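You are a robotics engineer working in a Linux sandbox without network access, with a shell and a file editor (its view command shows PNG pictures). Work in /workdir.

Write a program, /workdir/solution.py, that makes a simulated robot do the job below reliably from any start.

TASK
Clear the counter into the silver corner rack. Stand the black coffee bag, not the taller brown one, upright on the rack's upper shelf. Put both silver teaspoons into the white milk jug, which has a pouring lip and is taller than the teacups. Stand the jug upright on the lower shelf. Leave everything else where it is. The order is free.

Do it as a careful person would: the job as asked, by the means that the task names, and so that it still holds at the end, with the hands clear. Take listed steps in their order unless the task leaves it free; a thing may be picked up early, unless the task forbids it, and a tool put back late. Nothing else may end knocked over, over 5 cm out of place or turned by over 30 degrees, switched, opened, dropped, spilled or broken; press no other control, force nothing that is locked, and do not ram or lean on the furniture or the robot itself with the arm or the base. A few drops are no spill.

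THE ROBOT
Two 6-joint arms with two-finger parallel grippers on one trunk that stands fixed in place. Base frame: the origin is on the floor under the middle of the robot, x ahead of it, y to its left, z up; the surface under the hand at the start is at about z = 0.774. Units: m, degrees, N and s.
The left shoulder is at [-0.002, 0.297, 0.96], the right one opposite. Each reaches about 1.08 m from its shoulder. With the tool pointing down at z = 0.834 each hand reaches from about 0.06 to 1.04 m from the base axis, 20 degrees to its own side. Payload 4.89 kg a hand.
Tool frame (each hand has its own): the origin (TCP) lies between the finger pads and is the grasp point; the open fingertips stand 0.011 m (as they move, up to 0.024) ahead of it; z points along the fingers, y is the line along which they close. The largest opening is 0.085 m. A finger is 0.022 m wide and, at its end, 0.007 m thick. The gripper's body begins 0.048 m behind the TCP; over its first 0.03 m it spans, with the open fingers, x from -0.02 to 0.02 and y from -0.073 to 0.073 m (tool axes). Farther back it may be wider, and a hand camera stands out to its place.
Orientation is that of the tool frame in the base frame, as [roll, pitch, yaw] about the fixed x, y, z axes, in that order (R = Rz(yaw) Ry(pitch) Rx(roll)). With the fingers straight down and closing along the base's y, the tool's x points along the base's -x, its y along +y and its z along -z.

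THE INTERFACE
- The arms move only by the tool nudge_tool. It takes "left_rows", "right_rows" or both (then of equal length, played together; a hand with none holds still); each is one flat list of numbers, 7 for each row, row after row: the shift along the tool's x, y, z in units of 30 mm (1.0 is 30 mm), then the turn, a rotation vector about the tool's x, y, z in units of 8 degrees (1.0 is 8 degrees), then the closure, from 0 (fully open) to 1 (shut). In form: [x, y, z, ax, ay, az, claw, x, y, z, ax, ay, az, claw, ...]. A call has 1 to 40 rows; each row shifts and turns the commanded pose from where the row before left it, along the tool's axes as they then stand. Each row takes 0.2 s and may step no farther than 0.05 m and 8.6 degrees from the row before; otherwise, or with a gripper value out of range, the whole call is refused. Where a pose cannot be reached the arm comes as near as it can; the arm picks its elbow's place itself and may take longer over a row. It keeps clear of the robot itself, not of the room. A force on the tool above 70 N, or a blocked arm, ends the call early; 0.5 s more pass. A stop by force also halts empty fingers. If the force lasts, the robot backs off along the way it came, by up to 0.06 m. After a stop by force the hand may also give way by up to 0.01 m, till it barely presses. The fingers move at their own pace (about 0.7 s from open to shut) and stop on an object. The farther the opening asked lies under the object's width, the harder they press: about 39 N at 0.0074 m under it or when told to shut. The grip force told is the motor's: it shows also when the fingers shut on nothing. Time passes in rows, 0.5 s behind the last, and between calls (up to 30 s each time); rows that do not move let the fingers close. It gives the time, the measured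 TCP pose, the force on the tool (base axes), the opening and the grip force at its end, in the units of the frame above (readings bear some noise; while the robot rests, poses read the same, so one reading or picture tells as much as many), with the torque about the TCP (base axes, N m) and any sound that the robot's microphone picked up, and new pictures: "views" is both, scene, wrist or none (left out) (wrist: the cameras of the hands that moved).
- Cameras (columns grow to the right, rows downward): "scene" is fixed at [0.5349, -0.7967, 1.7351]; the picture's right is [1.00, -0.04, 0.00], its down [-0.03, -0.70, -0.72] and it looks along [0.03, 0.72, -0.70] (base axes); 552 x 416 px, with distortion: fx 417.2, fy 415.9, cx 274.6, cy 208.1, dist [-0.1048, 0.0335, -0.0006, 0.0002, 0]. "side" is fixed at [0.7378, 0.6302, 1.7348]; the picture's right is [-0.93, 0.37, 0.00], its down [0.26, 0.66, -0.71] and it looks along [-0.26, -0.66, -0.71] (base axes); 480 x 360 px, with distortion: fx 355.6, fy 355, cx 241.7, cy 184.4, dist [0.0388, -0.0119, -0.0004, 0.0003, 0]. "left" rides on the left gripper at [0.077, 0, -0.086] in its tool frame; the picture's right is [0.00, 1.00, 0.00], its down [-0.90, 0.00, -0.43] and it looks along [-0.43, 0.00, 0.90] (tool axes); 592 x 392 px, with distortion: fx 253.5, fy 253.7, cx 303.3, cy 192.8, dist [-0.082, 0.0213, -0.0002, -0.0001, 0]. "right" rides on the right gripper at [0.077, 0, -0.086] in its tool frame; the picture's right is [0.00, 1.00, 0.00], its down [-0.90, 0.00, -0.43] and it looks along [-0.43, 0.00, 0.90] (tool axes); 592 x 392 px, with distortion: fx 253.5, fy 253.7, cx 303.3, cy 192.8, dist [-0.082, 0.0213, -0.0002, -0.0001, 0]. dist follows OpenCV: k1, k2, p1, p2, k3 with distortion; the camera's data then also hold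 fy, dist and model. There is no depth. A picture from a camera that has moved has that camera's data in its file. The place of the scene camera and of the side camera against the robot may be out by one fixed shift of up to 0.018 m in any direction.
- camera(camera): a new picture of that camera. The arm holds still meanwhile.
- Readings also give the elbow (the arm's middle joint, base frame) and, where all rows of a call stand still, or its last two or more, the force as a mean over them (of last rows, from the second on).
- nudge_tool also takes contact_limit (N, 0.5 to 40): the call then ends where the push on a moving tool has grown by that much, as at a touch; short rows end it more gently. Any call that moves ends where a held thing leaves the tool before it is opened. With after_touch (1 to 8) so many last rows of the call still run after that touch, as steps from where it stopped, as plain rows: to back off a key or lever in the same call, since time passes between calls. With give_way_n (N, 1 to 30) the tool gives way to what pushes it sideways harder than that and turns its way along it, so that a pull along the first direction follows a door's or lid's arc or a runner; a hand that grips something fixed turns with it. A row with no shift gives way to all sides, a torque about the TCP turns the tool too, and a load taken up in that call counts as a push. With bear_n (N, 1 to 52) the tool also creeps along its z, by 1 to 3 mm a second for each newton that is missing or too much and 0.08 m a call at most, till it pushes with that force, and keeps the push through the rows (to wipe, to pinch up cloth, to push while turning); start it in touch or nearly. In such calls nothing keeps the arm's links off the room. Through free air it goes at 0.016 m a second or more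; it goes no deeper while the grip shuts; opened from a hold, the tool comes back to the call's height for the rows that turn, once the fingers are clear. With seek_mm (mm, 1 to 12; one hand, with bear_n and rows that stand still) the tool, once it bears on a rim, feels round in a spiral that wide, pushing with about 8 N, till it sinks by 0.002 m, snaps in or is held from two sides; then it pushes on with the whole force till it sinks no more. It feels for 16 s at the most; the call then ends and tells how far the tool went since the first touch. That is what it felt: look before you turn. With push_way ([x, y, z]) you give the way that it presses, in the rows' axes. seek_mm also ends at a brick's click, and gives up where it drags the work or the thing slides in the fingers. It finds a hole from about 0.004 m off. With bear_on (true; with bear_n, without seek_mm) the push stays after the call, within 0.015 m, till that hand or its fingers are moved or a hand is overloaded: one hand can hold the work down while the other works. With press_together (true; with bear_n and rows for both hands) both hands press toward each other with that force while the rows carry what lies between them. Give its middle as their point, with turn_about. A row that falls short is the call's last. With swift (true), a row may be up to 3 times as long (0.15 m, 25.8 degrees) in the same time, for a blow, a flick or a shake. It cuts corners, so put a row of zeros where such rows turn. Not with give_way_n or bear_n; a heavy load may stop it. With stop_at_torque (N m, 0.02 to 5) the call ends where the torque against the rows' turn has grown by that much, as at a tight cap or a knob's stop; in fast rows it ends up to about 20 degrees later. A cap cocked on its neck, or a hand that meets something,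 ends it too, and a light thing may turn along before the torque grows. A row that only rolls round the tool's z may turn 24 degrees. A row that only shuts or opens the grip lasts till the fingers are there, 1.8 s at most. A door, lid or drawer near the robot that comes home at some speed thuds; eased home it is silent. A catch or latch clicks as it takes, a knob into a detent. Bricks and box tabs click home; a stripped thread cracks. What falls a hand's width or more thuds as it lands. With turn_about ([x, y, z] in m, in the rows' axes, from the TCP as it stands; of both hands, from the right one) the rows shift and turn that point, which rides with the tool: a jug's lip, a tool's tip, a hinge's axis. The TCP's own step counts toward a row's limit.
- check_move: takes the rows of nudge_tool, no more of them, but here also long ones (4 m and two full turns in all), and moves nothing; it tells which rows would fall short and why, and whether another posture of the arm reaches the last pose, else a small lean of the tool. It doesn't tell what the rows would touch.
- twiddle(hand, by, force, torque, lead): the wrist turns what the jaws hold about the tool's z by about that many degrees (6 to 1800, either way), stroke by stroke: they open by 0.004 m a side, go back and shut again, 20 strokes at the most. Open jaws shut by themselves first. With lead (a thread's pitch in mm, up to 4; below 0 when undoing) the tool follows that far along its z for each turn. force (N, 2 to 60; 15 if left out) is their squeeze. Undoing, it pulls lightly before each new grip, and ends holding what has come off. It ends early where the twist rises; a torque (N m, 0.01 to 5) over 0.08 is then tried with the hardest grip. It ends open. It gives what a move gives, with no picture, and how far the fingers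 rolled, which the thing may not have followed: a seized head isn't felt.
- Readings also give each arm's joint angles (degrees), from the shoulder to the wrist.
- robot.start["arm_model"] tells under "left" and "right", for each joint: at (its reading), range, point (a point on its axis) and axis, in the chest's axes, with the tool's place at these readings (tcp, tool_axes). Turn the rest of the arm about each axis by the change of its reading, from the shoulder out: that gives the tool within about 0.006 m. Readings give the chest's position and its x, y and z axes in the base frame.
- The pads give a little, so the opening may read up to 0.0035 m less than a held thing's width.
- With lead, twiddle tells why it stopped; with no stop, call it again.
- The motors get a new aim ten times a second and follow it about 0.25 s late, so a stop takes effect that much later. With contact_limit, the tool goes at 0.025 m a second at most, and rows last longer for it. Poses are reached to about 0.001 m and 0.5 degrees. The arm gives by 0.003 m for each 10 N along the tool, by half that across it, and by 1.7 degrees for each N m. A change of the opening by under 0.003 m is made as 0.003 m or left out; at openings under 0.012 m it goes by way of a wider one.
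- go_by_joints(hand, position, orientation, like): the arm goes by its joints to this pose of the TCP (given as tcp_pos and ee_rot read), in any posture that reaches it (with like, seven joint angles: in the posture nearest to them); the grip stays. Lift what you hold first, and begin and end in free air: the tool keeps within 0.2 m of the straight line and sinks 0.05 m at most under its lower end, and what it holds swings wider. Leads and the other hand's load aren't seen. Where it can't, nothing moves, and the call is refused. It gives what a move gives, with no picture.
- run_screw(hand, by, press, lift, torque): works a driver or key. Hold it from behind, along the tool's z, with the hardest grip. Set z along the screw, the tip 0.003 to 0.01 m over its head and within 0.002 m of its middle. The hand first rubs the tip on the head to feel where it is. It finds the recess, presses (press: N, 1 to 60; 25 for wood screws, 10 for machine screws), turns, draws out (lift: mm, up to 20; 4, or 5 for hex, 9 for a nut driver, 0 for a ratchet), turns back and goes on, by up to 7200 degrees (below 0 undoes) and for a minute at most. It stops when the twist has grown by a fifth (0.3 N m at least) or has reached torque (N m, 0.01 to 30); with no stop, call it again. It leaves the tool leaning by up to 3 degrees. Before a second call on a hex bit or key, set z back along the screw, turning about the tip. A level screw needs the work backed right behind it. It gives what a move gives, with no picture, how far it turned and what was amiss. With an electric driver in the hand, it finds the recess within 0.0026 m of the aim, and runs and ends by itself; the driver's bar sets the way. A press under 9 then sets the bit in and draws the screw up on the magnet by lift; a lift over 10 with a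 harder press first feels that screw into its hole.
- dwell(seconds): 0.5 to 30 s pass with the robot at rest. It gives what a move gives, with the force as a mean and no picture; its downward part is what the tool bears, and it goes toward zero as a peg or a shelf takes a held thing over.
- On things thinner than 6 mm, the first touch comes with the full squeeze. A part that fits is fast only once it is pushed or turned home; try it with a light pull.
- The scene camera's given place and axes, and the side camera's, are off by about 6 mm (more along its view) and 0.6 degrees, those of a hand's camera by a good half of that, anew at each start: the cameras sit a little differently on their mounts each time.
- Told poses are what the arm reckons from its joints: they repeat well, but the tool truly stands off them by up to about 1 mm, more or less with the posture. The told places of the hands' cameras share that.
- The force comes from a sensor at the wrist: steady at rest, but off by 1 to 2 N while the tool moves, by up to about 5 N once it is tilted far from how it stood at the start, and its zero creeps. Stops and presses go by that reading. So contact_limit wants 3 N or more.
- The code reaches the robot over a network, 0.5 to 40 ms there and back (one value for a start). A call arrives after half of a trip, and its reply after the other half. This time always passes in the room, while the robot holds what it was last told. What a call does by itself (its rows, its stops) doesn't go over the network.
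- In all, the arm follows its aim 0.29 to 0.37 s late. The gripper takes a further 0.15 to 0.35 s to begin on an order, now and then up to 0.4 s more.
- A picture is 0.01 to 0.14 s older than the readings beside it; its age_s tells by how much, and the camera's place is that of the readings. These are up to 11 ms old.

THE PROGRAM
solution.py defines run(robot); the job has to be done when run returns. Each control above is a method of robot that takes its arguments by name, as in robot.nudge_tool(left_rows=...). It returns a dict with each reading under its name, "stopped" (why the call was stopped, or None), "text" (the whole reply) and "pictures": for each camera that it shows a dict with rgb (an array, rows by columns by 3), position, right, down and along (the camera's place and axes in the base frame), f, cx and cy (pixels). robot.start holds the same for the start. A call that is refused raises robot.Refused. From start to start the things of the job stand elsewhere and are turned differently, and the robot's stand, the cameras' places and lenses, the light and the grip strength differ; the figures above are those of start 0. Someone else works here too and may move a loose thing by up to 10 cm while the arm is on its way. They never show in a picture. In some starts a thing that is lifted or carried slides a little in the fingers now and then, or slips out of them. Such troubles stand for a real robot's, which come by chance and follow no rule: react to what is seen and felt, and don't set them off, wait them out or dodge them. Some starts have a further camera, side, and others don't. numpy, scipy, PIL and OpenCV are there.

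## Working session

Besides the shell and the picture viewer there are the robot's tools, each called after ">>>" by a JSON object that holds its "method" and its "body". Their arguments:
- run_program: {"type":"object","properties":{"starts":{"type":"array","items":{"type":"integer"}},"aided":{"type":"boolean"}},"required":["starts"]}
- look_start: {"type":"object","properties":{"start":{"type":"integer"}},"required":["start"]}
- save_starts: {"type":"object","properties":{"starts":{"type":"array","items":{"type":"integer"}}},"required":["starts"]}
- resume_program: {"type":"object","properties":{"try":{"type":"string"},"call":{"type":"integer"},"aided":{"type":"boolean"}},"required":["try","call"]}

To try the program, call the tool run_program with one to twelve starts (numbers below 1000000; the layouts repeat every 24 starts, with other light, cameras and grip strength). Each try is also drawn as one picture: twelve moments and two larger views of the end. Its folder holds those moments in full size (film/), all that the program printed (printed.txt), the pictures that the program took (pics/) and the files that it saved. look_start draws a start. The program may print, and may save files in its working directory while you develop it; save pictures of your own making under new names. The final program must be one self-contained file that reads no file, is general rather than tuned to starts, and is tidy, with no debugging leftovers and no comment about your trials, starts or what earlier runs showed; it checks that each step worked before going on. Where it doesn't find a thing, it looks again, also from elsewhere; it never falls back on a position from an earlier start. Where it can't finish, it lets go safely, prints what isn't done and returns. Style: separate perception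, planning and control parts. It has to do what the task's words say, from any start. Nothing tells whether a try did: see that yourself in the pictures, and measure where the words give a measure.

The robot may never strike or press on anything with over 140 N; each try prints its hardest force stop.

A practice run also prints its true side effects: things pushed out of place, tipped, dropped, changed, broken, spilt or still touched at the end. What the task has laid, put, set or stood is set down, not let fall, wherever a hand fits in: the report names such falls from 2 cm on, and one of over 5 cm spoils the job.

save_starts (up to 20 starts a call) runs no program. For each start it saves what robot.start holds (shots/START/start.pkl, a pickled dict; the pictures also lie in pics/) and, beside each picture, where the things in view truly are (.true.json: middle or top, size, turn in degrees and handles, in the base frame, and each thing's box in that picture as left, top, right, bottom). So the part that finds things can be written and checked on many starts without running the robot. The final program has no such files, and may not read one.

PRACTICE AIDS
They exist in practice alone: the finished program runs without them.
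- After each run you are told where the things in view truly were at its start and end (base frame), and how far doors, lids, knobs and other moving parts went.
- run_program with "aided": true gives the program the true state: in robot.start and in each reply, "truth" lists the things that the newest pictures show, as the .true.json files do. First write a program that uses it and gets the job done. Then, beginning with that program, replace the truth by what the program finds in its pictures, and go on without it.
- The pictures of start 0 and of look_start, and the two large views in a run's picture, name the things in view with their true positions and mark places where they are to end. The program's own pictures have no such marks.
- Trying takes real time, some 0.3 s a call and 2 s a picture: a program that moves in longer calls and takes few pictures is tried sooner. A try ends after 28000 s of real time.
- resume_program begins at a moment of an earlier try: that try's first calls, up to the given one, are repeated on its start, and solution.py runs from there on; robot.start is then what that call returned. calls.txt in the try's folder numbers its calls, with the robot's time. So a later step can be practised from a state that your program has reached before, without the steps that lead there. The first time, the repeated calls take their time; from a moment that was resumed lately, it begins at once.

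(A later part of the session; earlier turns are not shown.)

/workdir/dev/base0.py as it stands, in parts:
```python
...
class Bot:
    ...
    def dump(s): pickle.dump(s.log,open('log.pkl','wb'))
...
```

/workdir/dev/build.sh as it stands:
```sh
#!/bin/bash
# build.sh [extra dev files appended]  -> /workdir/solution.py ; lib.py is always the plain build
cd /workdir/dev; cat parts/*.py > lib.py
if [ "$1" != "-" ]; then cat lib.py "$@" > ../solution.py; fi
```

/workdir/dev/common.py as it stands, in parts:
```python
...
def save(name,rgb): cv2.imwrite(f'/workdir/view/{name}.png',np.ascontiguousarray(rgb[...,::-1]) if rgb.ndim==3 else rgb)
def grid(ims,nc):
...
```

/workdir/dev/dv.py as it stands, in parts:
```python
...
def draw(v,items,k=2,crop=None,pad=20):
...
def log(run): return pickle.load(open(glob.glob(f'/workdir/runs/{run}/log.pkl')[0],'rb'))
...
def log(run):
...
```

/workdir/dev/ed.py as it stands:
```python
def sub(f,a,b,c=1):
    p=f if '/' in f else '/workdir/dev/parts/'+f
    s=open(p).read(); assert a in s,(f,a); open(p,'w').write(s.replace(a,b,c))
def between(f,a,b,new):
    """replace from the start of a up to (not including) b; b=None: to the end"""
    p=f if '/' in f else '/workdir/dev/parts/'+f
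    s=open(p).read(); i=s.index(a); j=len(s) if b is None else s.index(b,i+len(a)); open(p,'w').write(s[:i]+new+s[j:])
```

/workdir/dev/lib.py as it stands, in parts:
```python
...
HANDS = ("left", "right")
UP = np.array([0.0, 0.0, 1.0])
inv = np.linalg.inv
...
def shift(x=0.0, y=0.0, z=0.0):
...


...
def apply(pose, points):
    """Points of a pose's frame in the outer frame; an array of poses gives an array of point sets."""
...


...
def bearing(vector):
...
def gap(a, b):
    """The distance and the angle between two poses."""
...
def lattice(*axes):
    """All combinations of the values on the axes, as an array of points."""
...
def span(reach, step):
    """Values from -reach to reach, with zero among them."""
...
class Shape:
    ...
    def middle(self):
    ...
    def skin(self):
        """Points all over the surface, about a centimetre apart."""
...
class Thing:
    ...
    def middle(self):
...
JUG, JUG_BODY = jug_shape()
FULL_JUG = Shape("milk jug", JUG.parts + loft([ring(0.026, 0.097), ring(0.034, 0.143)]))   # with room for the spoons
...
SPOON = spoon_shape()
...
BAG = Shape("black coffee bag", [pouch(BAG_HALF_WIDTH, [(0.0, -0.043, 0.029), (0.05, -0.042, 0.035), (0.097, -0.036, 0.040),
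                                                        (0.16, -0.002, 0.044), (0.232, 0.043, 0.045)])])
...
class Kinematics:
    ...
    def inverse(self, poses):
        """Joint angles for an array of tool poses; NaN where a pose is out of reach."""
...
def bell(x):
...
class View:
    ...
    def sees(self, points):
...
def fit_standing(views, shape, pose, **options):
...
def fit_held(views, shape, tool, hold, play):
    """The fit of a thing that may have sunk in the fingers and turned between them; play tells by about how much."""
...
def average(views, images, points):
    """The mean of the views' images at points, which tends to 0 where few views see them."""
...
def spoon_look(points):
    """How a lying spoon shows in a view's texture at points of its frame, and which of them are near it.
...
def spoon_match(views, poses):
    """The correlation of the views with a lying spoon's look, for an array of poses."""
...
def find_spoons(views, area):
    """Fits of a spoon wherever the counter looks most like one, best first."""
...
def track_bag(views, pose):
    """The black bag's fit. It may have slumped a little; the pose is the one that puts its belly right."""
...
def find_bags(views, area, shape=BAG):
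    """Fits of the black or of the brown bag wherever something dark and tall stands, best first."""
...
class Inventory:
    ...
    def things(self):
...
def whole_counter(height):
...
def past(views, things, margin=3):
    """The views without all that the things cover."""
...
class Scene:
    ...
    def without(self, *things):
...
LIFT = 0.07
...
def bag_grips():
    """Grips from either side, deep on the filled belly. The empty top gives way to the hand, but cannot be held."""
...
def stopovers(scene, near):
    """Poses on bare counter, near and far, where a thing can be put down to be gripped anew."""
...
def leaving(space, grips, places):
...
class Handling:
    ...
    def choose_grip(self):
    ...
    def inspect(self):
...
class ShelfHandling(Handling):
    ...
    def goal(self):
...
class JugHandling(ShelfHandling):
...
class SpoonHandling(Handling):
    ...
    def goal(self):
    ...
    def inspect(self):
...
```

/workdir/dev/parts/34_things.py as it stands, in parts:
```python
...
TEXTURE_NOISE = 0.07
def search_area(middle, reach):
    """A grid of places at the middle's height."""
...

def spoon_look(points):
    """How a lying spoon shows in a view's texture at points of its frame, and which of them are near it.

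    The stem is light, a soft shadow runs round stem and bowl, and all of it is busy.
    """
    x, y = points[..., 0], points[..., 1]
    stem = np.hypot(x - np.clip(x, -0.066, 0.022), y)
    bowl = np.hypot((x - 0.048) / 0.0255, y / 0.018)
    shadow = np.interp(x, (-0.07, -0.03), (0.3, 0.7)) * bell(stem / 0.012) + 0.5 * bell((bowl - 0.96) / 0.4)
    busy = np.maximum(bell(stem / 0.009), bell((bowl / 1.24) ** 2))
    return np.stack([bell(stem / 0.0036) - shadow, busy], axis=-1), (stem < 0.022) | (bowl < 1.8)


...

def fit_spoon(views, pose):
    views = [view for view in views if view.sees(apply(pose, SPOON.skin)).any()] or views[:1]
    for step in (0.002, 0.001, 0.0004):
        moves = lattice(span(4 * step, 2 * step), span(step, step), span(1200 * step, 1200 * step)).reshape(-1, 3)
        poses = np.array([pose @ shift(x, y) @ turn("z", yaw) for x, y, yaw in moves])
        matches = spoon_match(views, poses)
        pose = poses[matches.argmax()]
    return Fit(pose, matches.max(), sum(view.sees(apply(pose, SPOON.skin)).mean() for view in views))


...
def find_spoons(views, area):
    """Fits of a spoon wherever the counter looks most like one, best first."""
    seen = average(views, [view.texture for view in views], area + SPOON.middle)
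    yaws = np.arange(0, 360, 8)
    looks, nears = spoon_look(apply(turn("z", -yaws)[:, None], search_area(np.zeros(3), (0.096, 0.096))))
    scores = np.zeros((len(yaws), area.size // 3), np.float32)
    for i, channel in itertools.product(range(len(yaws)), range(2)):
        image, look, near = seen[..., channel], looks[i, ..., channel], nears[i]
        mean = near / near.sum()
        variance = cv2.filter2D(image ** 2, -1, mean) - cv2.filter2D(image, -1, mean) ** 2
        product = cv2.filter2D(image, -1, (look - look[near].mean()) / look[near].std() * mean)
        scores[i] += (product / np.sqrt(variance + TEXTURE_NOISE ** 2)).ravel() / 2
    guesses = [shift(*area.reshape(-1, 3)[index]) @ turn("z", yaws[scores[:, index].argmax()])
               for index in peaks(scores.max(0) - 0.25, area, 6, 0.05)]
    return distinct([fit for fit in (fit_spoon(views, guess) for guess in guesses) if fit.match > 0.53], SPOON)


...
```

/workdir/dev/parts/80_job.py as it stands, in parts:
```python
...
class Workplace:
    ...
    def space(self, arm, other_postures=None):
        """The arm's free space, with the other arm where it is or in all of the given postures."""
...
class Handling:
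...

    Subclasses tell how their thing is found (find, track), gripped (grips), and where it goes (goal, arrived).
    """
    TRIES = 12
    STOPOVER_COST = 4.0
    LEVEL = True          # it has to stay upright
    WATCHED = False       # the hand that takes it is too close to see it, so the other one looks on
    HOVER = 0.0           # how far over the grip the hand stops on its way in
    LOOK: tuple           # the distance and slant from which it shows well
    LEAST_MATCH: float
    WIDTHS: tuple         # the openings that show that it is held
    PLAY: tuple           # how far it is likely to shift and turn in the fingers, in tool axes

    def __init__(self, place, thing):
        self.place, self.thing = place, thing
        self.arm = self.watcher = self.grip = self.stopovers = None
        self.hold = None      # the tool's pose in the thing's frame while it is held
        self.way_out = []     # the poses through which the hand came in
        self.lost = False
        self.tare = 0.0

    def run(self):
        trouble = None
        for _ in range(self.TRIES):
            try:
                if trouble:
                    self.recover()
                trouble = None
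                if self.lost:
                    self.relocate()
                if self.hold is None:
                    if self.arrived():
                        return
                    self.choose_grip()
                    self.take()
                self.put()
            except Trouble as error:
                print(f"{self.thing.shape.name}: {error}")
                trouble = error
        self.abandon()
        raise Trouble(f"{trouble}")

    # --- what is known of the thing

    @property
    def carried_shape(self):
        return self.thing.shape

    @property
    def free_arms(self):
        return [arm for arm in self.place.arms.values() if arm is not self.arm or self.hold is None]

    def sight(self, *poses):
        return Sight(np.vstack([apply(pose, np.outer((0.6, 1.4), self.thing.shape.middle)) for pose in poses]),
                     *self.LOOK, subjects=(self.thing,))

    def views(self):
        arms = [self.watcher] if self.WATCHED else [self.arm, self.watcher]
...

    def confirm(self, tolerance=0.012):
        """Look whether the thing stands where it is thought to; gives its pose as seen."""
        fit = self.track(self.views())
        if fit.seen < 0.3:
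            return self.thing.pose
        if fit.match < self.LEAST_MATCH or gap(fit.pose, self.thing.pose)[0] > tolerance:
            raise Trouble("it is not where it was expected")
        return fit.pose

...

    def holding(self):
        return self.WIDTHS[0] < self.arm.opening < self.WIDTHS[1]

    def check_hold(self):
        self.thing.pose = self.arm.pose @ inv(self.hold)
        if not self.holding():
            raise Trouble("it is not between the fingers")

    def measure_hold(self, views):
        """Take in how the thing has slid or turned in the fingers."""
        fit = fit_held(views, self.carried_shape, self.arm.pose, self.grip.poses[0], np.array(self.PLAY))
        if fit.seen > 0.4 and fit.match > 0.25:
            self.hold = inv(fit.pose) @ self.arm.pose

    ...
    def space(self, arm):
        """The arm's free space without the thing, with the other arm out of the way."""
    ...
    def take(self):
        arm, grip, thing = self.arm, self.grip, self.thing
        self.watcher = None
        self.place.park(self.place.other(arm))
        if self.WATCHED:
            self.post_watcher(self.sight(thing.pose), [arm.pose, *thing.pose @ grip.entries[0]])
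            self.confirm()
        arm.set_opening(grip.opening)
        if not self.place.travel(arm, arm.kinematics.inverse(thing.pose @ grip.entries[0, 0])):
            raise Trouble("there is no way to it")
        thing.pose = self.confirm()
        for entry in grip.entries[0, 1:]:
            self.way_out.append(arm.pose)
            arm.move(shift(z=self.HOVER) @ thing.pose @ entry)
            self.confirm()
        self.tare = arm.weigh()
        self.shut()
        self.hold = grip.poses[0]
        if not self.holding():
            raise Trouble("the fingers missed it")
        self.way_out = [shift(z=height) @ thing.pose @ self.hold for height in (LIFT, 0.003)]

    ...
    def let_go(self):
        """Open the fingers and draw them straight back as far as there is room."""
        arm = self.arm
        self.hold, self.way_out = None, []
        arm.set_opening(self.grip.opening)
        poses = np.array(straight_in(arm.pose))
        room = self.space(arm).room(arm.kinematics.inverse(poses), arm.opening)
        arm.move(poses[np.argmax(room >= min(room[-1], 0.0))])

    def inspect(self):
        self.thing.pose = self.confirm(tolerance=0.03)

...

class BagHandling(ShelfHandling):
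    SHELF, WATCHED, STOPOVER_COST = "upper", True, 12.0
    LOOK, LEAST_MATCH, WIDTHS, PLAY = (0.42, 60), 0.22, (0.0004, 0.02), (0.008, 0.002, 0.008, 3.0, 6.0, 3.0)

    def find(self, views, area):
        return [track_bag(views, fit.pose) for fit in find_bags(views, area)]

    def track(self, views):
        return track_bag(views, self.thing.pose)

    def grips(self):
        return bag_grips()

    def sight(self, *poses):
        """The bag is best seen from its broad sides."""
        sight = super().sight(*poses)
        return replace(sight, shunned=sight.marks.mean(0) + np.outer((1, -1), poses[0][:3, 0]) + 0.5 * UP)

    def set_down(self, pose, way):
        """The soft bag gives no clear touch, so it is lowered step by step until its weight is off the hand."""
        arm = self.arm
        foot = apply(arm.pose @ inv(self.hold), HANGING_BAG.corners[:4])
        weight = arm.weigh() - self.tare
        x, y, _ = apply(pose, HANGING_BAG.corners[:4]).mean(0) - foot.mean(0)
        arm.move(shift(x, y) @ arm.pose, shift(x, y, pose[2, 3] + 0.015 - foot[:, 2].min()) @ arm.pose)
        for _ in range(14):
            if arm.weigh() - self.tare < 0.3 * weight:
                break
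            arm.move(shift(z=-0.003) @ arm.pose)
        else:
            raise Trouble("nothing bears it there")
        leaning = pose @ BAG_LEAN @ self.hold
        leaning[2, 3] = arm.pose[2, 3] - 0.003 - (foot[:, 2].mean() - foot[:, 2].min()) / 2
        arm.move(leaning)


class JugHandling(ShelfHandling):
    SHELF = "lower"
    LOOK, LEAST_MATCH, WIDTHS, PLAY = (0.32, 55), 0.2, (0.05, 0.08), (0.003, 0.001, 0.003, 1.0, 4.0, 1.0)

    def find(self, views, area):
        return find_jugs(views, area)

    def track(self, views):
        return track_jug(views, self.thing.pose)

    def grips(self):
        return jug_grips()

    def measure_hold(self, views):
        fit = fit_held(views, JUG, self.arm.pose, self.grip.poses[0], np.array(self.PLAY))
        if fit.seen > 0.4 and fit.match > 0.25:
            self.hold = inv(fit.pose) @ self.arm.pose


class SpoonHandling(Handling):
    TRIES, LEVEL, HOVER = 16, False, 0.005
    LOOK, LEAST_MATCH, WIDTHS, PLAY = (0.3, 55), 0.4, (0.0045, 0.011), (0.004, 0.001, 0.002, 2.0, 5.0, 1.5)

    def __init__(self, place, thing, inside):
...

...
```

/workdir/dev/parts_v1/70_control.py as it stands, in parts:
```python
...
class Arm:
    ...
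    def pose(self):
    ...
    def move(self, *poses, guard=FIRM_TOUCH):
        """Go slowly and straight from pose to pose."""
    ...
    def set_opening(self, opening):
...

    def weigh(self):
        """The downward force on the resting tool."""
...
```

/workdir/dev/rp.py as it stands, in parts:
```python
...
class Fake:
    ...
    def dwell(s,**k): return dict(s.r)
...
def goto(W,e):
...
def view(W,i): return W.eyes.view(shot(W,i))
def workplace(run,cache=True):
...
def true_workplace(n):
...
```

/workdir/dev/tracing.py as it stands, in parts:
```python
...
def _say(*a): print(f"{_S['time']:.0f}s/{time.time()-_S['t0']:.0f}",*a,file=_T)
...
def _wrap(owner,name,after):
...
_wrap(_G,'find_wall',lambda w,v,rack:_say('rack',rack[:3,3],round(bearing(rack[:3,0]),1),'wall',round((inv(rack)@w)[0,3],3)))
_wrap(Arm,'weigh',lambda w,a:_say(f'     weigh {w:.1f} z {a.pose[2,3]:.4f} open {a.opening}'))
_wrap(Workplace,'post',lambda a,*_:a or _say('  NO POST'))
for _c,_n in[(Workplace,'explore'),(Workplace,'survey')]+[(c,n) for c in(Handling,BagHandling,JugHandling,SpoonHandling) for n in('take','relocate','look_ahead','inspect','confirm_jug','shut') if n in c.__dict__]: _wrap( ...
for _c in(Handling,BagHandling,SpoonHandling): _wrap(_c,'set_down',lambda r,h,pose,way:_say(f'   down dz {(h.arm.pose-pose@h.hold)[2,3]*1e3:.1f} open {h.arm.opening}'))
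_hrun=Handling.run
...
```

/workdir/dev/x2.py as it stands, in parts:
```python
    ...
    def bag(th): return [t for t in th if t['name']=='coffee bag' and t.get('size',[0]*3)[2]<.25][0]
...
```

```bash
cd /workdir/dev; export OMP_NUM_THREADS=1; python - <<'E'
from ed import *
between('80_job.py','class BagHandling','class JugHandling','''class BagHandling(ShelfHandling):
    SHELF, WATCHED, STOPOVER_COST, TOLERANCE = "upper", True, 12.0, 0.02
    LOOK, LEAST_MATCH, PLAY = (0.42, 60), 0.2, (0.005, 0.002, 0.005, 3.0, 6.0, 3.0)

    def find(self, views, area):
        return [track_bag(views, fit.pose) for fit in find_bags(views, area)]

    def track(self, views):
        return track_bag(views, self.thing.pose)

    def grips(self):
        return bag_grips()

    def sight(self, *poses):
        """The bag is best seen from its broad sides."""
        sight = super().sight(*poses)
        return replace(sight, shunned=sight.marks.mean(0) + np.outer((1, -1), poses[0][:3, 0]) + 0.5 * UP)

    def shut(self):
        self.arm.set_opening(self.grip.width)

    def secure(self):
        """The soft bag is squeezed no farther than it takes to get a firm grip."""
        arm = self.arm
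        arm.rest()
        while arm.squeeze < 5.0 and arm.asked_opening > 0.016:
            arm.set_opening(arm.asked_opening - 0.007)
            arm.rest()
        return arm.squeeze > 1.0


''')
sub('80_job.py','''    def holding(self):
''','''    def secure(self):
        """Make sure of the grip; tells whether the thing is held."""
''')
sub('80_job.py','self.holding()','self.secure()',-1)
between('80_job.py','''
    def measure_hold(self, views):
        fit = fit_held(views, JUG,''','''

class SpoonHandling''','')
between('80_job.py','''    @property
    def carried_shape''','''    @property
    def free_arms''','')
sub('80_job.py','fit_held(views, self.carried_shape','fit_held(views, self.SHAPE')
sub('80_job.py','self.carried_shape','self.thing.shape',-1)
sub('80_job.py','''    LOOK: tuple ''','''    TOLERANCE = 0.012     # how far off it may seem to be without having moved
    SHAPE: Shape
    LOOK: tuple ''')
sub('80_job.py','SHELF, WATCHED, STOPOVER_COST, TOLERANCE = "upper",','SHAPE, SHELF, WATCHED, STOPOVER_COST, TOLERANCE = BAG, "upper",')
sub('80_job.py','SHELF = "lower"','SHAPE, SHELF = JUG, "lower"')
sub('80_job.py','TRIES, LEVEL, HOVER = 16,','SHAPE, TRIES, LEVEL, HOVER = SPOON, 16,')
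sub('80_job.py','def confirm(self, tolerance=0.012):','def confirm(self, tolerance=None):')
sub('80_job.py','[0] > tolerance:','[0] > (tolerance or self.TOLERANCE):')
sub('80_job.py','''        thing.pose = self.confirm()
        for entry''','''        seen = self.confirm()
        if not self.WATCHED:
            thing.pose = seen
        for entry''')
sub('80_job.py','''        self.tare = arm.weigh()
''','')
sub('80_job.py','''        self.tare = 0.0
''','')
between('80_job.py','''        """Open the fingers and draw them straight''','''    def inspect''','''        """Open the fingers and draw them back as far as there is room."""
        arm, grip = self.arm, self.grip
        self.hold, self.way_out = None, []
        arm.set_opening(grip.opening)
        poses = arm.pose @ inv(grip.poses[0]) @ grip.exits[0]
        room = self.space(arm).room(arm.kinematics.inverse(poses), arm.opening)
        arm.move(*poses[np.logical_and.accumulate(room >= min(room[0], 0.0))])

''')
between('70_control.py','    def weigh(self)',None,'''    def rest(self):
        self.reading = self.robot.dwell(seconds=0.5)

''')
sub('70_control.py','''    @property
    def balls''','''    @property
    def squeeze(self):
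        return self.reading[f"{self.hand}_grip_force"]

    @property
    def balls''')
sub('./tracing.py',"""_wrap(Arm,'weigh',lambda w,a:_say(f'     weigh {w:.1f} z {a.pose[2,3]:.4f} open {a.opening}'))""","""_wrap(BagHandling,'secure',lambda r,h:_say(f'     grip {h.arm.squeeze} {h.arm.opening*1e3:.0f} Fz',h.arm.reading[h.arm.hand+'_ft_force'][2]))""")
sub('./tracing.py',"for _c in(Handling,BagHandling,SpoonHandling): _wrap(_c,'set_down'","for _c in(Handling,SpoonHandling): _wrap(_c,'set_down'")
E
./build.sh -; S=jug ./tr.sh 10 6 | head -20; head -12 ../runs/011_start19/trace.txt | cut -c1-250; head -14 ../runs/010_start8/trace.txt | cut -c1-250
```

```text
--- 6
313 == milk jug
313 plan right 7.6 [0.612 -0.612 -0.5 ]
329 #39 jug 0.37/1.0 moved 8 [-5 5 -1] yaw -2
332 #40 jug 0.45/1.0 moved 5 [-3 1 -1] yaw 1
334 #41 jug 0.43/1.0 moved 8 [1 -0 -1] yaw -0
337 #42 jug 0.42/0.6 moved 2 [-3 3 -0] yaw -2 tilt 1/0
w-0.5@8297 341 delivery None
341 TROUBLE there is no way to its place in 
346 delivery None
346 TROUBLE there is no way to its place in 
346 delivery None
346 TROUBLE there is no way to its place in 
346 delivery None
346 TROUBLE there is no way to its place in 
346 delivery None
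346 TROUBLE there is no way to its place in 
346 delivery None
346 TROUBLE there is no way to its place in 
346 delivery None
38s/45    #11 find_bags []
38s/54    #11 find_bags ['0.68/4.6 [ 1.007 -0.334  0.769] -85']
38s/79    #11 find_jugs ['0.62/8.8 [0.589 0.093 0.77 ] 74']
38s/94    #11 find_spoons ['0.79/7.7 [ 0.4   -0.206  0.769] 13', '0.66/5.3 [0.369 0.17  0.769] -168']
88s/171    #21 find_bags ['0.38/11.2 [ 0.94  -0.129  0.769] 8']
88s/177    #21 find_bags ['0.68/8.3 [ 1.007 -0.334  0.769] -84']
88s/177    #21 track_bag 0.68/8.8 moved 16 true-seen [-4. -1. -1.] yaw -1 tilt 0/0
88s/188    #21 find_jugs ['0.63/16.0 [0.589 0.093 0.771] 74']
88s/191    #21 find_spoons ['0.79/13.6 [ 0.4   -0.207  0.769] 13', '0.66/8.7 [0.369 0.171 0.769] -167']
88s/191 rack [0.881 0.09  0.769] 5.1 wall 0.15
88s/194 == black coffee bag
88s/196   plan right 1.7 [ 0.906 -0.102 -0.41 ]
39s/82    #11 find_bags ['0.74/5.5 [ 0.899 -0.449  0.78 ] 95']
39s/108    #11 find_bags ['0.69/3.9 [ 0.815 -0.617  0.78 ] -129']
39s/108    #11 track_bag 0.74/5.5 moved 1 true-seen [1. 3. 0.] yaw -0 tilt 0/0
39s/152    #11 find_jugs ['0.44/9.2 [0.838 0.019 0.78 ] 37']
39s/164    #11 find_spoons ['0.80/7.7 [0.532 0.006 0.779] -52']
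92s/402    #21 find_bags ['0.76/10.4 [ 0.898 -0.448  0.78 ] 95']
92s/408    #21 find_bags ['0.69/7.7 [ 0.815 -0.617  0.78 ] -129']
92s/408    #21 track_bag 0.76/10.4 moved 0 true-seen [1. 3. 0.] yaw -0 tilt 0/0
92s/415    #21 find_jugs ['0.42/13.8 [0.837 0.019 0.781] 38']
92s/419    #21 find_spoons ['0.80/15.3 [0.532 0.006 0.779] -51']
132s/475    #31 find_bags ['0.74/15.2 [ 0.898 -0.449  0.78 ] 95']
132s/483    #31 find_bags ['0.68/11.1 [ 0.815 -0.617  0.779] -129']
132s/483    #31 track_bag 0.74/15.1 moved 0 true-seen [1. 3. 0.] yaw -0 tilt 0/0
```

```bash
cd /workdir/dev; export OMP_NUM_THREADS=1; cat > t32.py <<'E'
from rp import *
W=workplace('010_start6'); e=W.log[42]; goto(W,e)
T=dict(e['things']); F=W.found; F.jug.pose=T['milk jug']; F.jug.shape=FULL_JUG; F.bag.pose=T['black coffee bag']; W.scene.things=[F.rack,F.bag,F.brown_bag,F.jug]
h=JugHandling(W,F.jug); h.choose_grip(); h.hold=h.grip.poses[0]; print(gap(h.thing.pose@h.hold,h.arm.pose), (inv(F.rack.pose)@F.jug.pose)[:3,3])
sp=h.space(h.arm); K=sp.arm; start=shift(z=LIFT)@h.thing.pose@h.hold; P=h.goal(); c=leaving(sp,h.grip,P)[:,0]
load=apply(inv(h.hold),FULL_JUG.skin[::3])
print(K.inverse(start),sp.room(K.inverse(start[None]),.07,load))
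for i in np.argsort(c)[:4]:
    end=shift(*P.ways[i,-1])@P.poses[i]@h.hold; print(c[i],K.inverse(end),sp.room(K.inverse(end[None]),.07,load))
print(len(W.scene.spots)); S=stopovers(W.scene.without(F.jug),F.jug.middle); print(len(S.poses), np.isfinite(leaving(sp,h.grip,S)).sum())
E
python t32.py; tail -8 ../runs/010_start6/trace.txt | cut -c1-200
```

```text
(np.float64(0.0006778530139397938), np.float64(90.50946090992797)) [-0.3409  0.0289  0.0007]
[ 36.1394  35.7584 125.123  220.6782  96.332    3.6733] [0.0632]
4.6857568968605285 [  4.1719  34.5205 121.5562 207.2043  52.8162 -25.9748] [0.06]
4.6857568968605285 [ -2.1497  35.3565 118.174  201.2542  48.0104 -31.3094] [0.0461]
4.6857568968605285 [ -5.5761  38.4182 110.1907 194.1191  45.5194 -34.5397] [0.0643]
6.173111227260636 [  0.3046  33.5521 118.4534 190.0665  39.4228 -44.6125] [0.0602]
125
84 20
346s/1265   delivery None
346s/1265   TROUBLE there is no way to its place in 
346s/1265   delivery None
346s/1265   TROUBLE there is no way to its place in 
354s/1278      stop stopped in row 37 (right hand): the force on the tool changed by as much as was asked; the [-2.7, 0.0, -4.1] 0.0676
361s/1284   TROUBLE there is no way to its place in 
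361s/1287   TROUBLE the right arm finds no way back in 
361s/1287 end
```

```bash
cd /workdir/dev; export OMP_NUM_THREADS=1; sed -i 's/h.choose_grip(); h.hold/h.choose_grip(); h.arm=W.arms["right"]; G=jug_grips(); h.grip=G[[np.argmin([sum(np.multiply(gap(h.thing.pose@p,h.arm.pose),(1000,1))) for p in G.poses])]]; h.hold/' t32.py; cat >> t32.py <<'E'
print(h.arm.joints,K.inverse(h.arm.pose),K.limits.T)
for z in(0,.02,.04,.06,.07): print(K.inverse(shift(z=z)@h.thing.pose@h.hold))
E
python t32.py
```

```text
(np.float64(0.0006778530139398196), np.float64(0.5118978273007139)) [-0.3409  0.0289  0.0007]
[nan nan nan nan nan nan] [-1.]
4.6857568968605285 [  4.1719  34.5205 121.5562 207.2043  52.8162 -25.9748] [0.0585]
4.6857568968605285 [ -2.1497  35.3565 118.174  201.2542  48.0104 -31.3094] [0.045]
4.6857568968605285 [ -5.5761  38.4182 110.1907 194.1191  45.5194 -34.5397] [0.0622]
6.173111227260636 [  9.9062  35.0351 122.7547 215.5924  69.7795 -12.2781] [0.0573]
125
84 20
[ 51.1  49.3  76.8  92.3 143.  129.9] [ 51.0649  49.3357  76.66    92.1479 142.9845 129.9697] [[-166.  -91.   12.   25.   18. -171.]
 [ 166.  108.  160.  269.  143.  171.]]
[nan nan nan nan nan nan]
[nan nan nan nan nan nan]
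[nan nan nan nan nan nan]
[nan nan nan nan nan nan]
[nan nan nan nan nan nan]
```

```bash
cd /workdir/dev; export OMP_NUM_THREADS=1; cat > t33.py <<'E'
from rp import *
for n in range(24):
    W=true_workplace(n); R=inv(W.found.rack.pose)
    f=lambda t:(*(R@t.pose)[:2,3].round(2).tolist(),round(bearing((R@t.pose)[:3,0])))
    print(n,'robot',R[:2,3].round(2),round(bearing(R[:3,0])),'jug',f(W.found.jug),'sp',*map(f,W.found.spoons))
W=workplace('010_start8'); T=true_workplace(8); sp=max(T.found.spoons,key=lambda s:s.pose[0,3]); ims=[]
for i,e in enumerate(W.log[:32]):
    v=view(W,i)
    if v.sees(sp.middle[None]).all(): ims.append(lab(draw(v,[(SPOON,sp.pose,(255,0,0))],1,200,30),f'{i} {spoon_match(past([v],W.found.things[:4]),sp.pose[None])[0]:.2f}'))
save('sheet',grid(ims[:15],5))
E
python t33.py
```

```text
0 robot [-0.85  0.05] 1 jug (-0.31, -0.0, -164) sp (-0.51, 0.14, 31) (-0.56, 0.31, -73)
1 robot [-0.86 -0.02] 2 jug (-0.29, 0.13, -47) sp (-0.51, 0.11, -115) (-0.4, 0.43, 67)
2 robot [-0.91 -0.15] 2 jug (-0.31, 0.14, -157) sp (-0.58, -0.09, 152) (-0.59, 0.13, 102)
3 robot [-0.9   0.06] 4 jug (-0.26, 0.1, -90) sp (-0.46, 0.04, 155) (-0.5, 0.16, 18)
4 robot [-0.86  0.01] 3 jug (-0.38, -0.04, 91) sp (-0.52, -0.26, -124) (-0.46, 0.15, -37)
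5 robot [-0.9   0.03] 5 jug (-0.37, 0.04, -154) sp (-0.53, -0.04, 65) (-0.44, 0.32, -177)
6 robot [-0.85  0.03] -4 jug (-0.34, 0.04, -19) sp (-0.5, -0.14, -159) (-0.46, 0.34, 140)
7 robot [-0.85 -0.01] 2 jug (-0.29, 0.02, 61) sp (-0.46, -0.17, -96) (-0.49, 0.08, -125)
8 robot [-0.94 -0.47] 39 jug (-0.3, 0.07, 75) sp (-0.53, -0.13, -15) (-0.51, 0.5, 2)
9 robot [-0.83  0.01] 2 jug (-0.32, -0.01, 171) sp (-0.57, -0.23, -147) (-0.55, 0.1, -90)
10 robot [-0.88  0.01] -1 jug (-0.3, 0.12, 48) sp (-0.58, -0.12, 69) (-0.58, 0.41, -47)
11 robot [-0.89  0.02] 2 jug (-0.28, 0.09, -19) sp (-0.52, -0.1, -168) (-0.44, 0.37, 151)
12 robot [-0.91 -0.11] -3 jug (-0.23, 0.1, 133) sp (-0.57, -0.02, 35) (-0.54, 0.16, 111)
13 robot [-0.89  0.03] 1 jug (-0.32, 0.06, 93) sp (-0.57, -0.06, 11) (-0.46, 0.44, 132)
14 robot [-0.85  0.07] 1 jug (-0.28, 0.13, -14) sp (-0.57, 0.12, -135) (-0.43, 0.4, 61)
15 robot [-0.9   0.03] 3 jug (-0.3, 0.0, 5) sp (-0.54, -0.21, 78) (-0.44, 0.25, 168)
16 robot [-0.86 -0.01] 1 jug (-0.36, 0.17, 6) sp (-0.56, -0.28, -169) (-0.45, 0.31, 72)
17 robot [-0.86  0.03] 4 jug (-0.36, 0.1, -113) sp (-0.56, 0.01, -109) (-0.52, 0.49, -9)
18 robot [-0.88  0.05] 2 jug (-0.28, 0.11, -104) sp (-0.58, -0.19, 15) (-0.55, 0.26, 31)
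19 robot [-0.89 -0.01] -5 jug (-0.29, 0.03, 67) sp (-0.51, -0.26, 7) (-0.51, 0.12, -172)
20 robot [-1.03 -0.51] 51 jug (-0.34, -0.01, -13) sp (-0.42, 0.09, 25) (-0.6, 0.42, -118)
21 robot [-0.87 -0.02] -6 jug (-0.3, -0.01, 127) sp (-0.48, -0.06, 169) (-0.48, 0.39, 44)
22 robot [-0.87 -0.01] -2 jug (-0.23, 0.1, 119) sp (-0.57, -0.29, 169) (-0.45, 0.14, -36)
23 robot [-0.89  0.05] 3 jug (-0.27, 0.03, -180) sp (-0.47, 0.08, -58) (-0.39, 0.26, 80)Traceback (most recent call last):
  File "/workdir/dev/t33.py", line 6, in <module>
    W=workplace('010_start8'); T=true_workplace(8); sp=max(T.found.spoons,key=lambda s:s.pose[0,3]); ims=[]
  File "/workdir/dev/rp.py", line 30, in workplace
    R=Fake(int(run.split('start')[1])); W=Workplace(R); W.robot=R; W.log=log(run); f=f'/workdir/runs/{run}/wp.pkl'
                                                                         ~~~^^^^^
  File "/workdir/dev/dv.py", line 56, in log
    L=pickle.load(open(f'/workdir/runs/{run}/log.pkl','rb'))
                  ~~~~^^^^^^^^^^^^^^^^^^^^^^^^^^^^^^^^^^^^^
FileNotFoundError: [Errno 2] No such file or directory: '/workdir/runs/010_start8/log.pkl'
```

View /workdir/view/sheet.png

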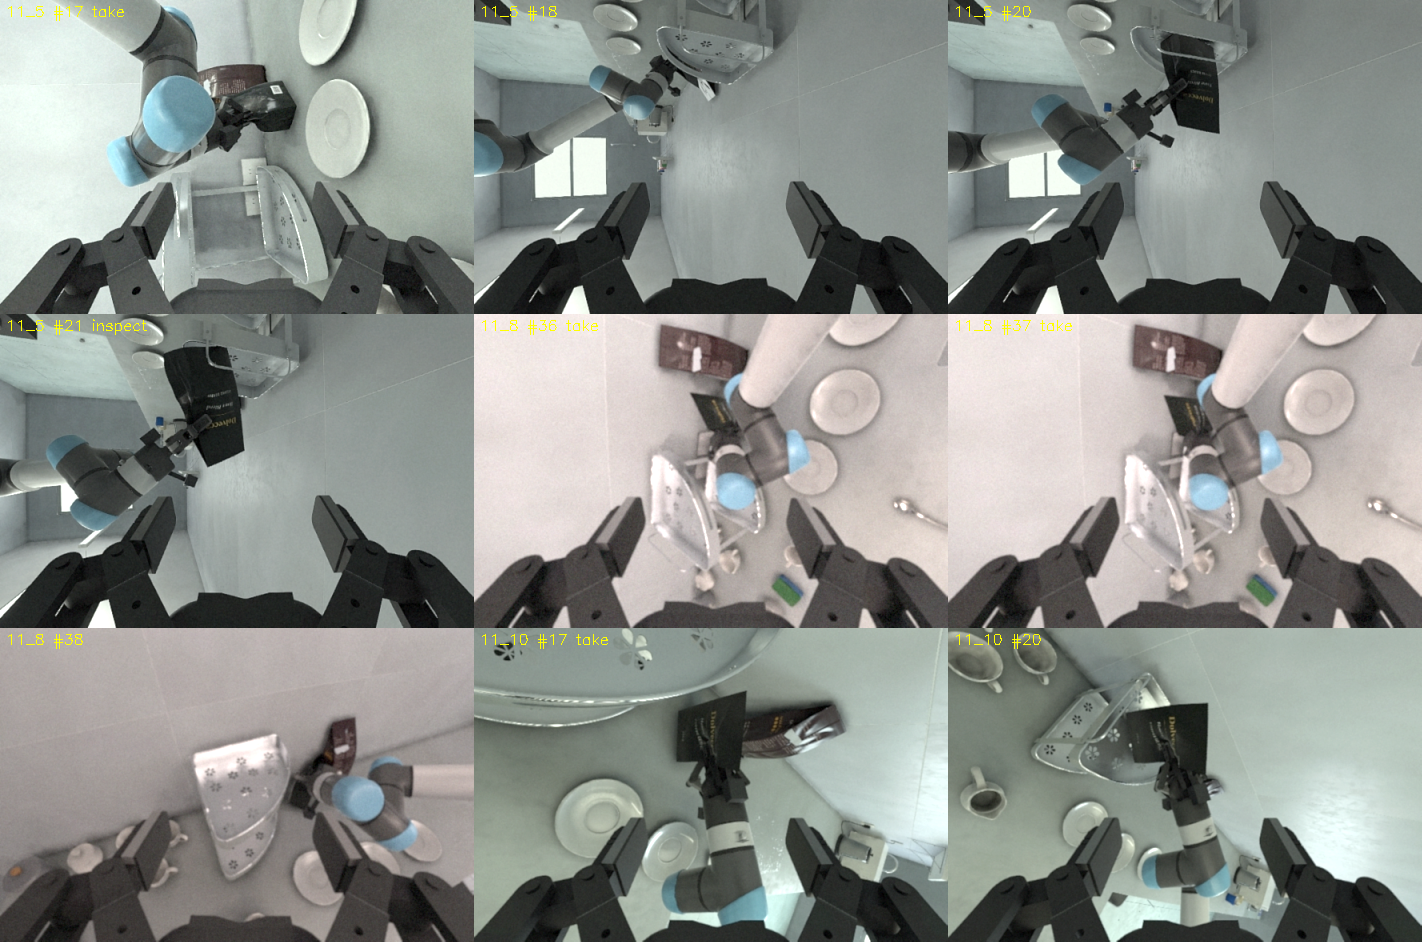

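```bash
cd /workdir/dev; export OMP_NUM_THREADS=1; sed -i '2,5d; s/010_start8/011_start8/' t33.py; python t33.py
```

```text
(no output)
```

View /workdir/view/sheet.png

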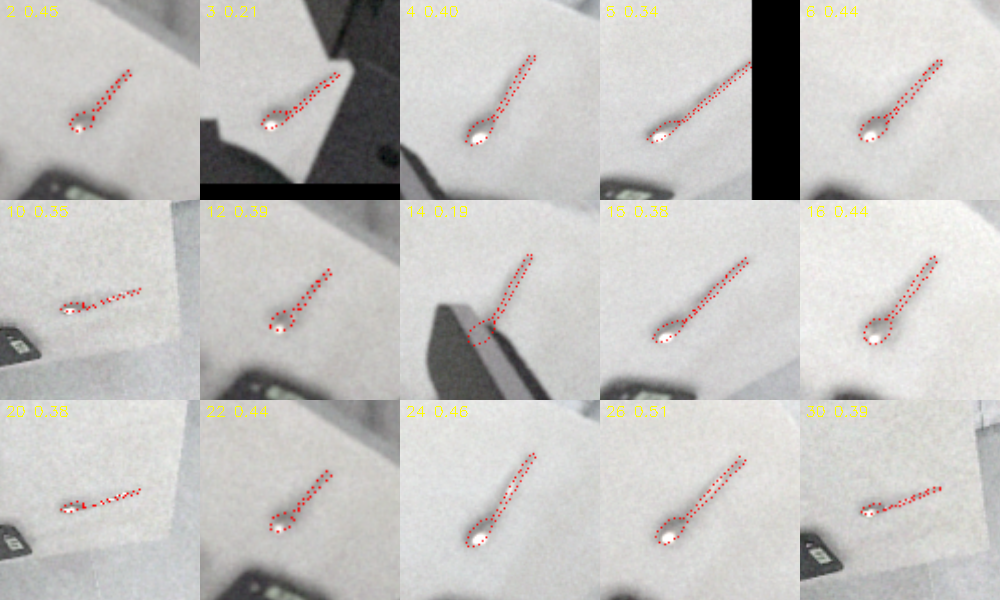

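```bash
cd /workdir/dev; export OMP_NUM_THREADS=1; ls ../runs/*/log.pkl | cut -d/ -f3 | tr '\n' ' '; cat >> rp.py <<'E'
def survey_views(run,n=12):
    W=workplace(run); return W,[view(W,i) for i,e in enumerate(W.log[:n]) if e['tag'] in('survey','start') and e['cam'] in HANDS],true_workplace(int(run.split('start')[1]))
E
cat > t34.py <<'E'
from rp import *
import inspect
src=inspect.getsource(lib.find_spoons).replace('0.53','0.2'); exec(src)
ims=[]
for run in sys.argv[1:]:
    W,V,T=survey_views(run); V=past(V,[t for t in W.found.things if t.shape is not SPOON]); out=[]
    for f in find_spoons(V,whole_counter(W.scene.counter))[:4]:
        ok=min(gap(f.pose,s.pose)[0] for s in T.found.spoons)<.015
        e=fit_standing(V,SPOON,f.pose); out.append(f"{'T' if ok else 'f'}{f.match:.2f}/{e.match:.2f}/{f.seen:.0f}")
        P=apply(f.pose,lattice(span(.09,.0015),span(.036,.0015),[.007])[:,:,0]); g=average(V,[v.grey for v in V],P); g=np.dstack([np.uint8(np.clip(g/np.median(g)*250-100,0,255))]*3)
        ims.append(lab(g,out[-1][:5]))
    print(run,*out,flush=True)
save('sheet',grid(ims,24))
E
time python t34.py 011_start{0,10,13,19,2,21,3,5,6,8} 010_start{11,14} 009_start4
```

```text
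003_start0 004_start0 004_start3 004_start4 005_start0 005_start3 005_start4 007_start0 008_start1 008_start2 008_start3 008_start5 008_start6 008_start7 009_start0 009_start4 010_start11 010_start14 010_start5 010_start6 011_start0 011_start10 011_start13 011_start19 011_start2 011_start21 011_start3 011_start5 011_start6 011_start8 012_start0 012_start10 012_start14 012_start15 012_start17 012_start18 012_start22 012_start4 012_start6 012_start7 013_start0 013_start10 013_start14 013_start15 013_start17 013_start18 013_start22 013_start4 013_start6 013_start7 011_start0 T0.82/0.53/6 T0.80/0.41/8 f0.46/0.22/7
011_start10 T0.86/0.45/7 T0.75/0.41/4 f0.44/0.49/7 f0.44/0.27/6
011_start13 T0.81/0.46/7 T0.78/0.38/6 f0.44/0.10/1
011_start19 T0.79/0.42/8 T0.65/0.28/5 f0.26/0.02/5
011_start2 T0.82/0.43/5 T0.77/0.39/7 f0.45/0.19/7 f0.41/0.12/7
011_start21 T0.76/0.42/4 T0.70/0.31/8 f0.42/0.11/5 f0.38/0.25/1
011_start3 T0.80/0.45/8 T0.74/0.36/8
011_start5 T0.87/0.43/8 T0.59/0.27/8 f0.45/0.01/3
011_start6 T0.73/0.34/5 T0.62/0.34/7
011_start8 T0.80/0.37/8 f0.50/-0.00/7 f0.46/0.20/2 f0.40/0.18/7
010_start11 T0.69/0.32/7 T0.64/0.33/7
010_start14 T0.77/0.42/7 T0.69/0.34/6 f0.45/0.49/7 f0.38/0.11/1
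009_start4 T0.81/0.43/8 T0.77/0.43/6 f0.39/0.14/6 f0.37/-0.04/1/workdir/dev/t34.py:10: RuntimeWarning: divide by zero encountered in divide
  P=apply(f.pose,lattice(span(.09,.0015),span(.036,.0015),[.007])[:,:,0]); g=average(V,[v.grey for v in V],P); g=np.dstack([np.uint8(np.clip(g/np.median(g)*250-100,0,255))]*3)
/workdir/dev/t34.py:10: RuntimeWarning: invalid value encountered in divide
  P=apply(f.pose,lattice(span(.09,.0015),span(.036,.0015),[.007])[:,:,0]); g=average(V,[v.grey for v in V],P); g=np.dstack([np.uint8(np.clip(g/np.median(g)*250-100,0,255))]*3)
/workdir/dev/t34.py:10: RuntimeWarning: invalid value encountered in cast
  P=apply(f.pose,lattice(span(.09,.0015),span(.036,.0015),[.007])[:,:,0]); g=average(V,[v.grey for v in V],P); g=np.dstack([np.uint8(np.clip(g/np.median(g)*250-100,0,255))]*3)

real	4m43.767s
user	4m41.945s
sys	0m3.173s
```

View /workdir/view/sheet.png

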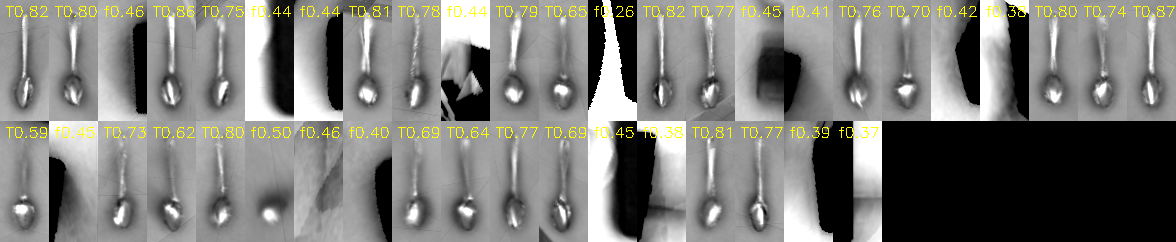

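```bash
cd /workdir/dev; export OMP_NUM_THREADS=1; cat > t35.py <<'E'
from rp import *
D=[]
for run in sys.argv[1:]:
    W,V,T=survey_views(run); V=past(V,[t for t in W.found.things if t.shape is not SPOON])
    for s in T.found.spoons:
        P=apply(s.pose,lattice(span(.096,.001),span(.036,.001),[.007])[:,:,0])
        D.append((run,spoon_match(V,s.pose[None])[0],average(V,[v.texture for v in V],P)))
pickle.dump(D,open('/tmp/sp.pkl','wb'))
D.sort(key=lambda d:d[1]); ims=[]
L,near=spoon_look(lattice(span(.096,.001),span(.036,.001),[.007])[:,:,0])
S=D[:7]+D[-3:]+[('',0,np.mean([d[2] for d in D],0)),('',1,L)]
for c in(0,1):
    for run,m,t in S: ims.append(lab(cv2.resize(np.dstack([np.uint8(np.clip(t[...,c]*(170,300)[c]+128*(1-c),0,255))]*3),None,fx=1.4,fy=1.4),f'{m:.2f}'))
save('sheet',grid(ims,len(S)))
E
time python t35.py 011_start{0,10,13,19,2,21,3,5,6,8} 010_start{11,14} 009_start4
```

```text
real	0m27.572s
user	0m25.875s
sys	0m1.656s
```

View /workdir/view/sheet.png

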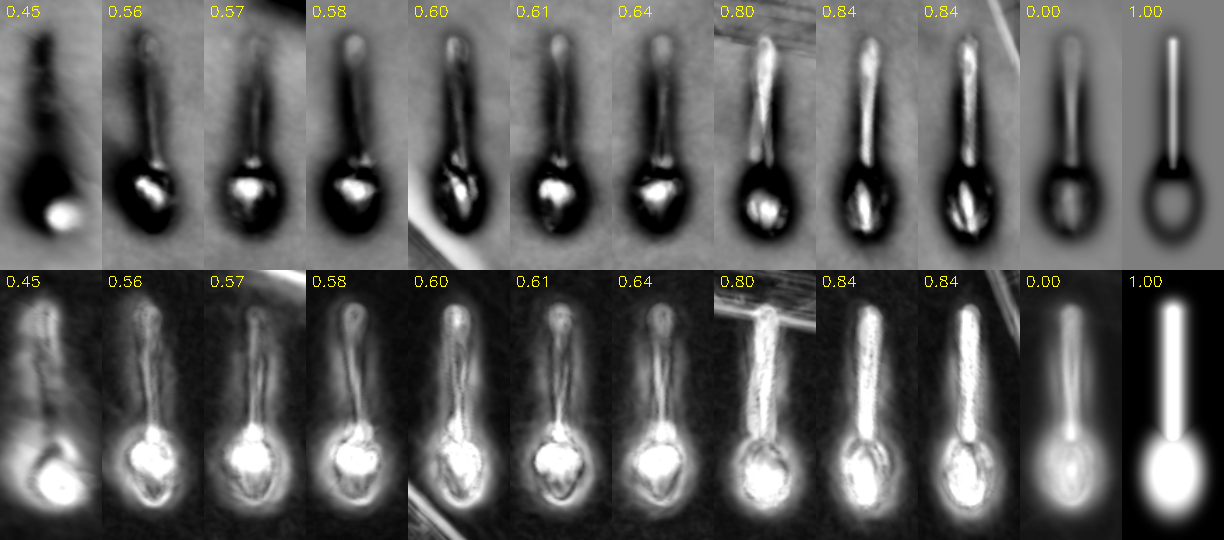

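```bash
cd /workdir/dev; export OMP_NUM_THREADS=1; python - <<'E'
from ed import *
between('34_things.py','def spoon_look','def fit_spoon','''def spoon_look(points, gleam):
    """How a lying spoon shows in a view's texture at points of its frame, and where that can be relied on.

    The stem gleams more or less (0 to 1), a soft shadow runs round stem and bowl, and a highlight wanders in the bowl.
    """
    x, y = points[..., 0], points[..., 1]
    stem = np.hypot(x - np.clip(x, -0.066, 0.022), y)
    bowl = np.hypot((x - 0.047) / 0.0255, y / 0.018)
    shadow = np.maximum(np.interp(x, (-0.07, -0.02), (0.3, 0.7)) * bell(stem / 0.012), 0.8 * bell((bowl / 1.3) ** 2))
    light = gleam * bell(stem / 0.0036) - shadow
    busy = np.maximum((0.25 + 0.75 * gleam) * bell(stem / (0.014 - 0.005 * gleam)), bell((bowl / 1.24) ** 1.5))
    near = (stem < 0.024) | (bowl < 1.9)
    return np.stack([light, busy], axis=-1), np.stack([near & (bowl > 0.8), near], axis=-1)


def spoon_match(views, poses):
    """The correlation of the views with a lying spoon's look, for an array of poses."""
    points = lattice(span(0.096, 0.003), span(0.034, 0.002), [0.0]).reshape(-1, 3)
    points[:, 2] = np.interp(points[:, 0], (-0.07, 0.005, 0.02, 0.035), (0.002, 0.012, 0.013, 0.007))
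    looks, near = spoon_look(points, np.array([[0.2], [0.55], [1.0]]))
    looks, points, near = looks[:, None, near[:, 1]], apply(poses, points[near[:, 1]]), near[near[:, 1]]
    weights = np.any([view.sees(points) for view in views], axis=0)[..., None] * near / near.sum(0)

    def centred(values):
        return values - (weights * values).sum(-2, keepdims=True) / (weights.sum(-2, keepdims=True) + 1e-9)

    looks, seen = centred(looks), centred(average(views, [view.texture for view in views], points))
    spreads = (weights * looks ** 2).sum(-2) * ((weights * seen ** 2).sum(-2) + TEXTURE_NOISE ** 2)
    return ((weights * looks * seen).sum(-2) / np.sqrt(spreads + 1e-9) * weights.sum(-2) ** 0.25).mean(-1).max(0)


''')
sub('34_things.py','search_area(np.zeros(3), (0.096, 0.096))))','search_area(np.zeros(3), (0.096, 0.096))), 0.55)')
sub('34_things.py','looks[i, ..., channel], nears[i]','looks[i, ..., channel], nears[i, ..., channel]')
E
./build.sh -; sed -i 's/for f in find_spoons(V,whole_counter(W.scene.counter))\[:4\]/for f in find_spoons(V,whole_counter(W.scene.counter))[:3]/' t34.py
(python -W ignore t34.py 011_start{0,10,13,19,2,21} > /tmp/a &  python -W ignore t34.py 011_start{3,5,6,8} 010_start{11,14} 009_start4; wait; cat /tmp/a)
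```

```text
011_start3 T0.83/0.44/8 T0.81/0.36/8
011_start5 T0.90/0.43/8 T0.81/0.27/8 f0.54/-0.01/2
011_start6 T0.79/0.33/5 T0.79/0.28/7
011_start8 T0.83/0.37/8 T0.67/0.29/7 f0.52/0.15/6
010_start11 T0.83/0.35/7 T0.77/0.32/7
010_start14 T0.82/0.32/6 T0.78/0.42/7 f0.50/0.39/4
009_start4 T0.86/0.45/6 T0.85/0.41/8 f0.51/0.08/2
011_start0 T0.88/0.53/6 T0.82/0.41/8 f0.59/0.23/7
011_start10 T0.90/0.45/7 T0.83/0.41/4 f0.54/0.18/5
011_start13 T0.84/0.45/7 T0.82/0.38/6
011_start19 T0.83/0.27/5 T0.81/0.43/8
011_start2 T0.85/0.43/5 T0.79/0.38/7
011_start21 T0.84/0.30/8 T0.78/0.42/4
```

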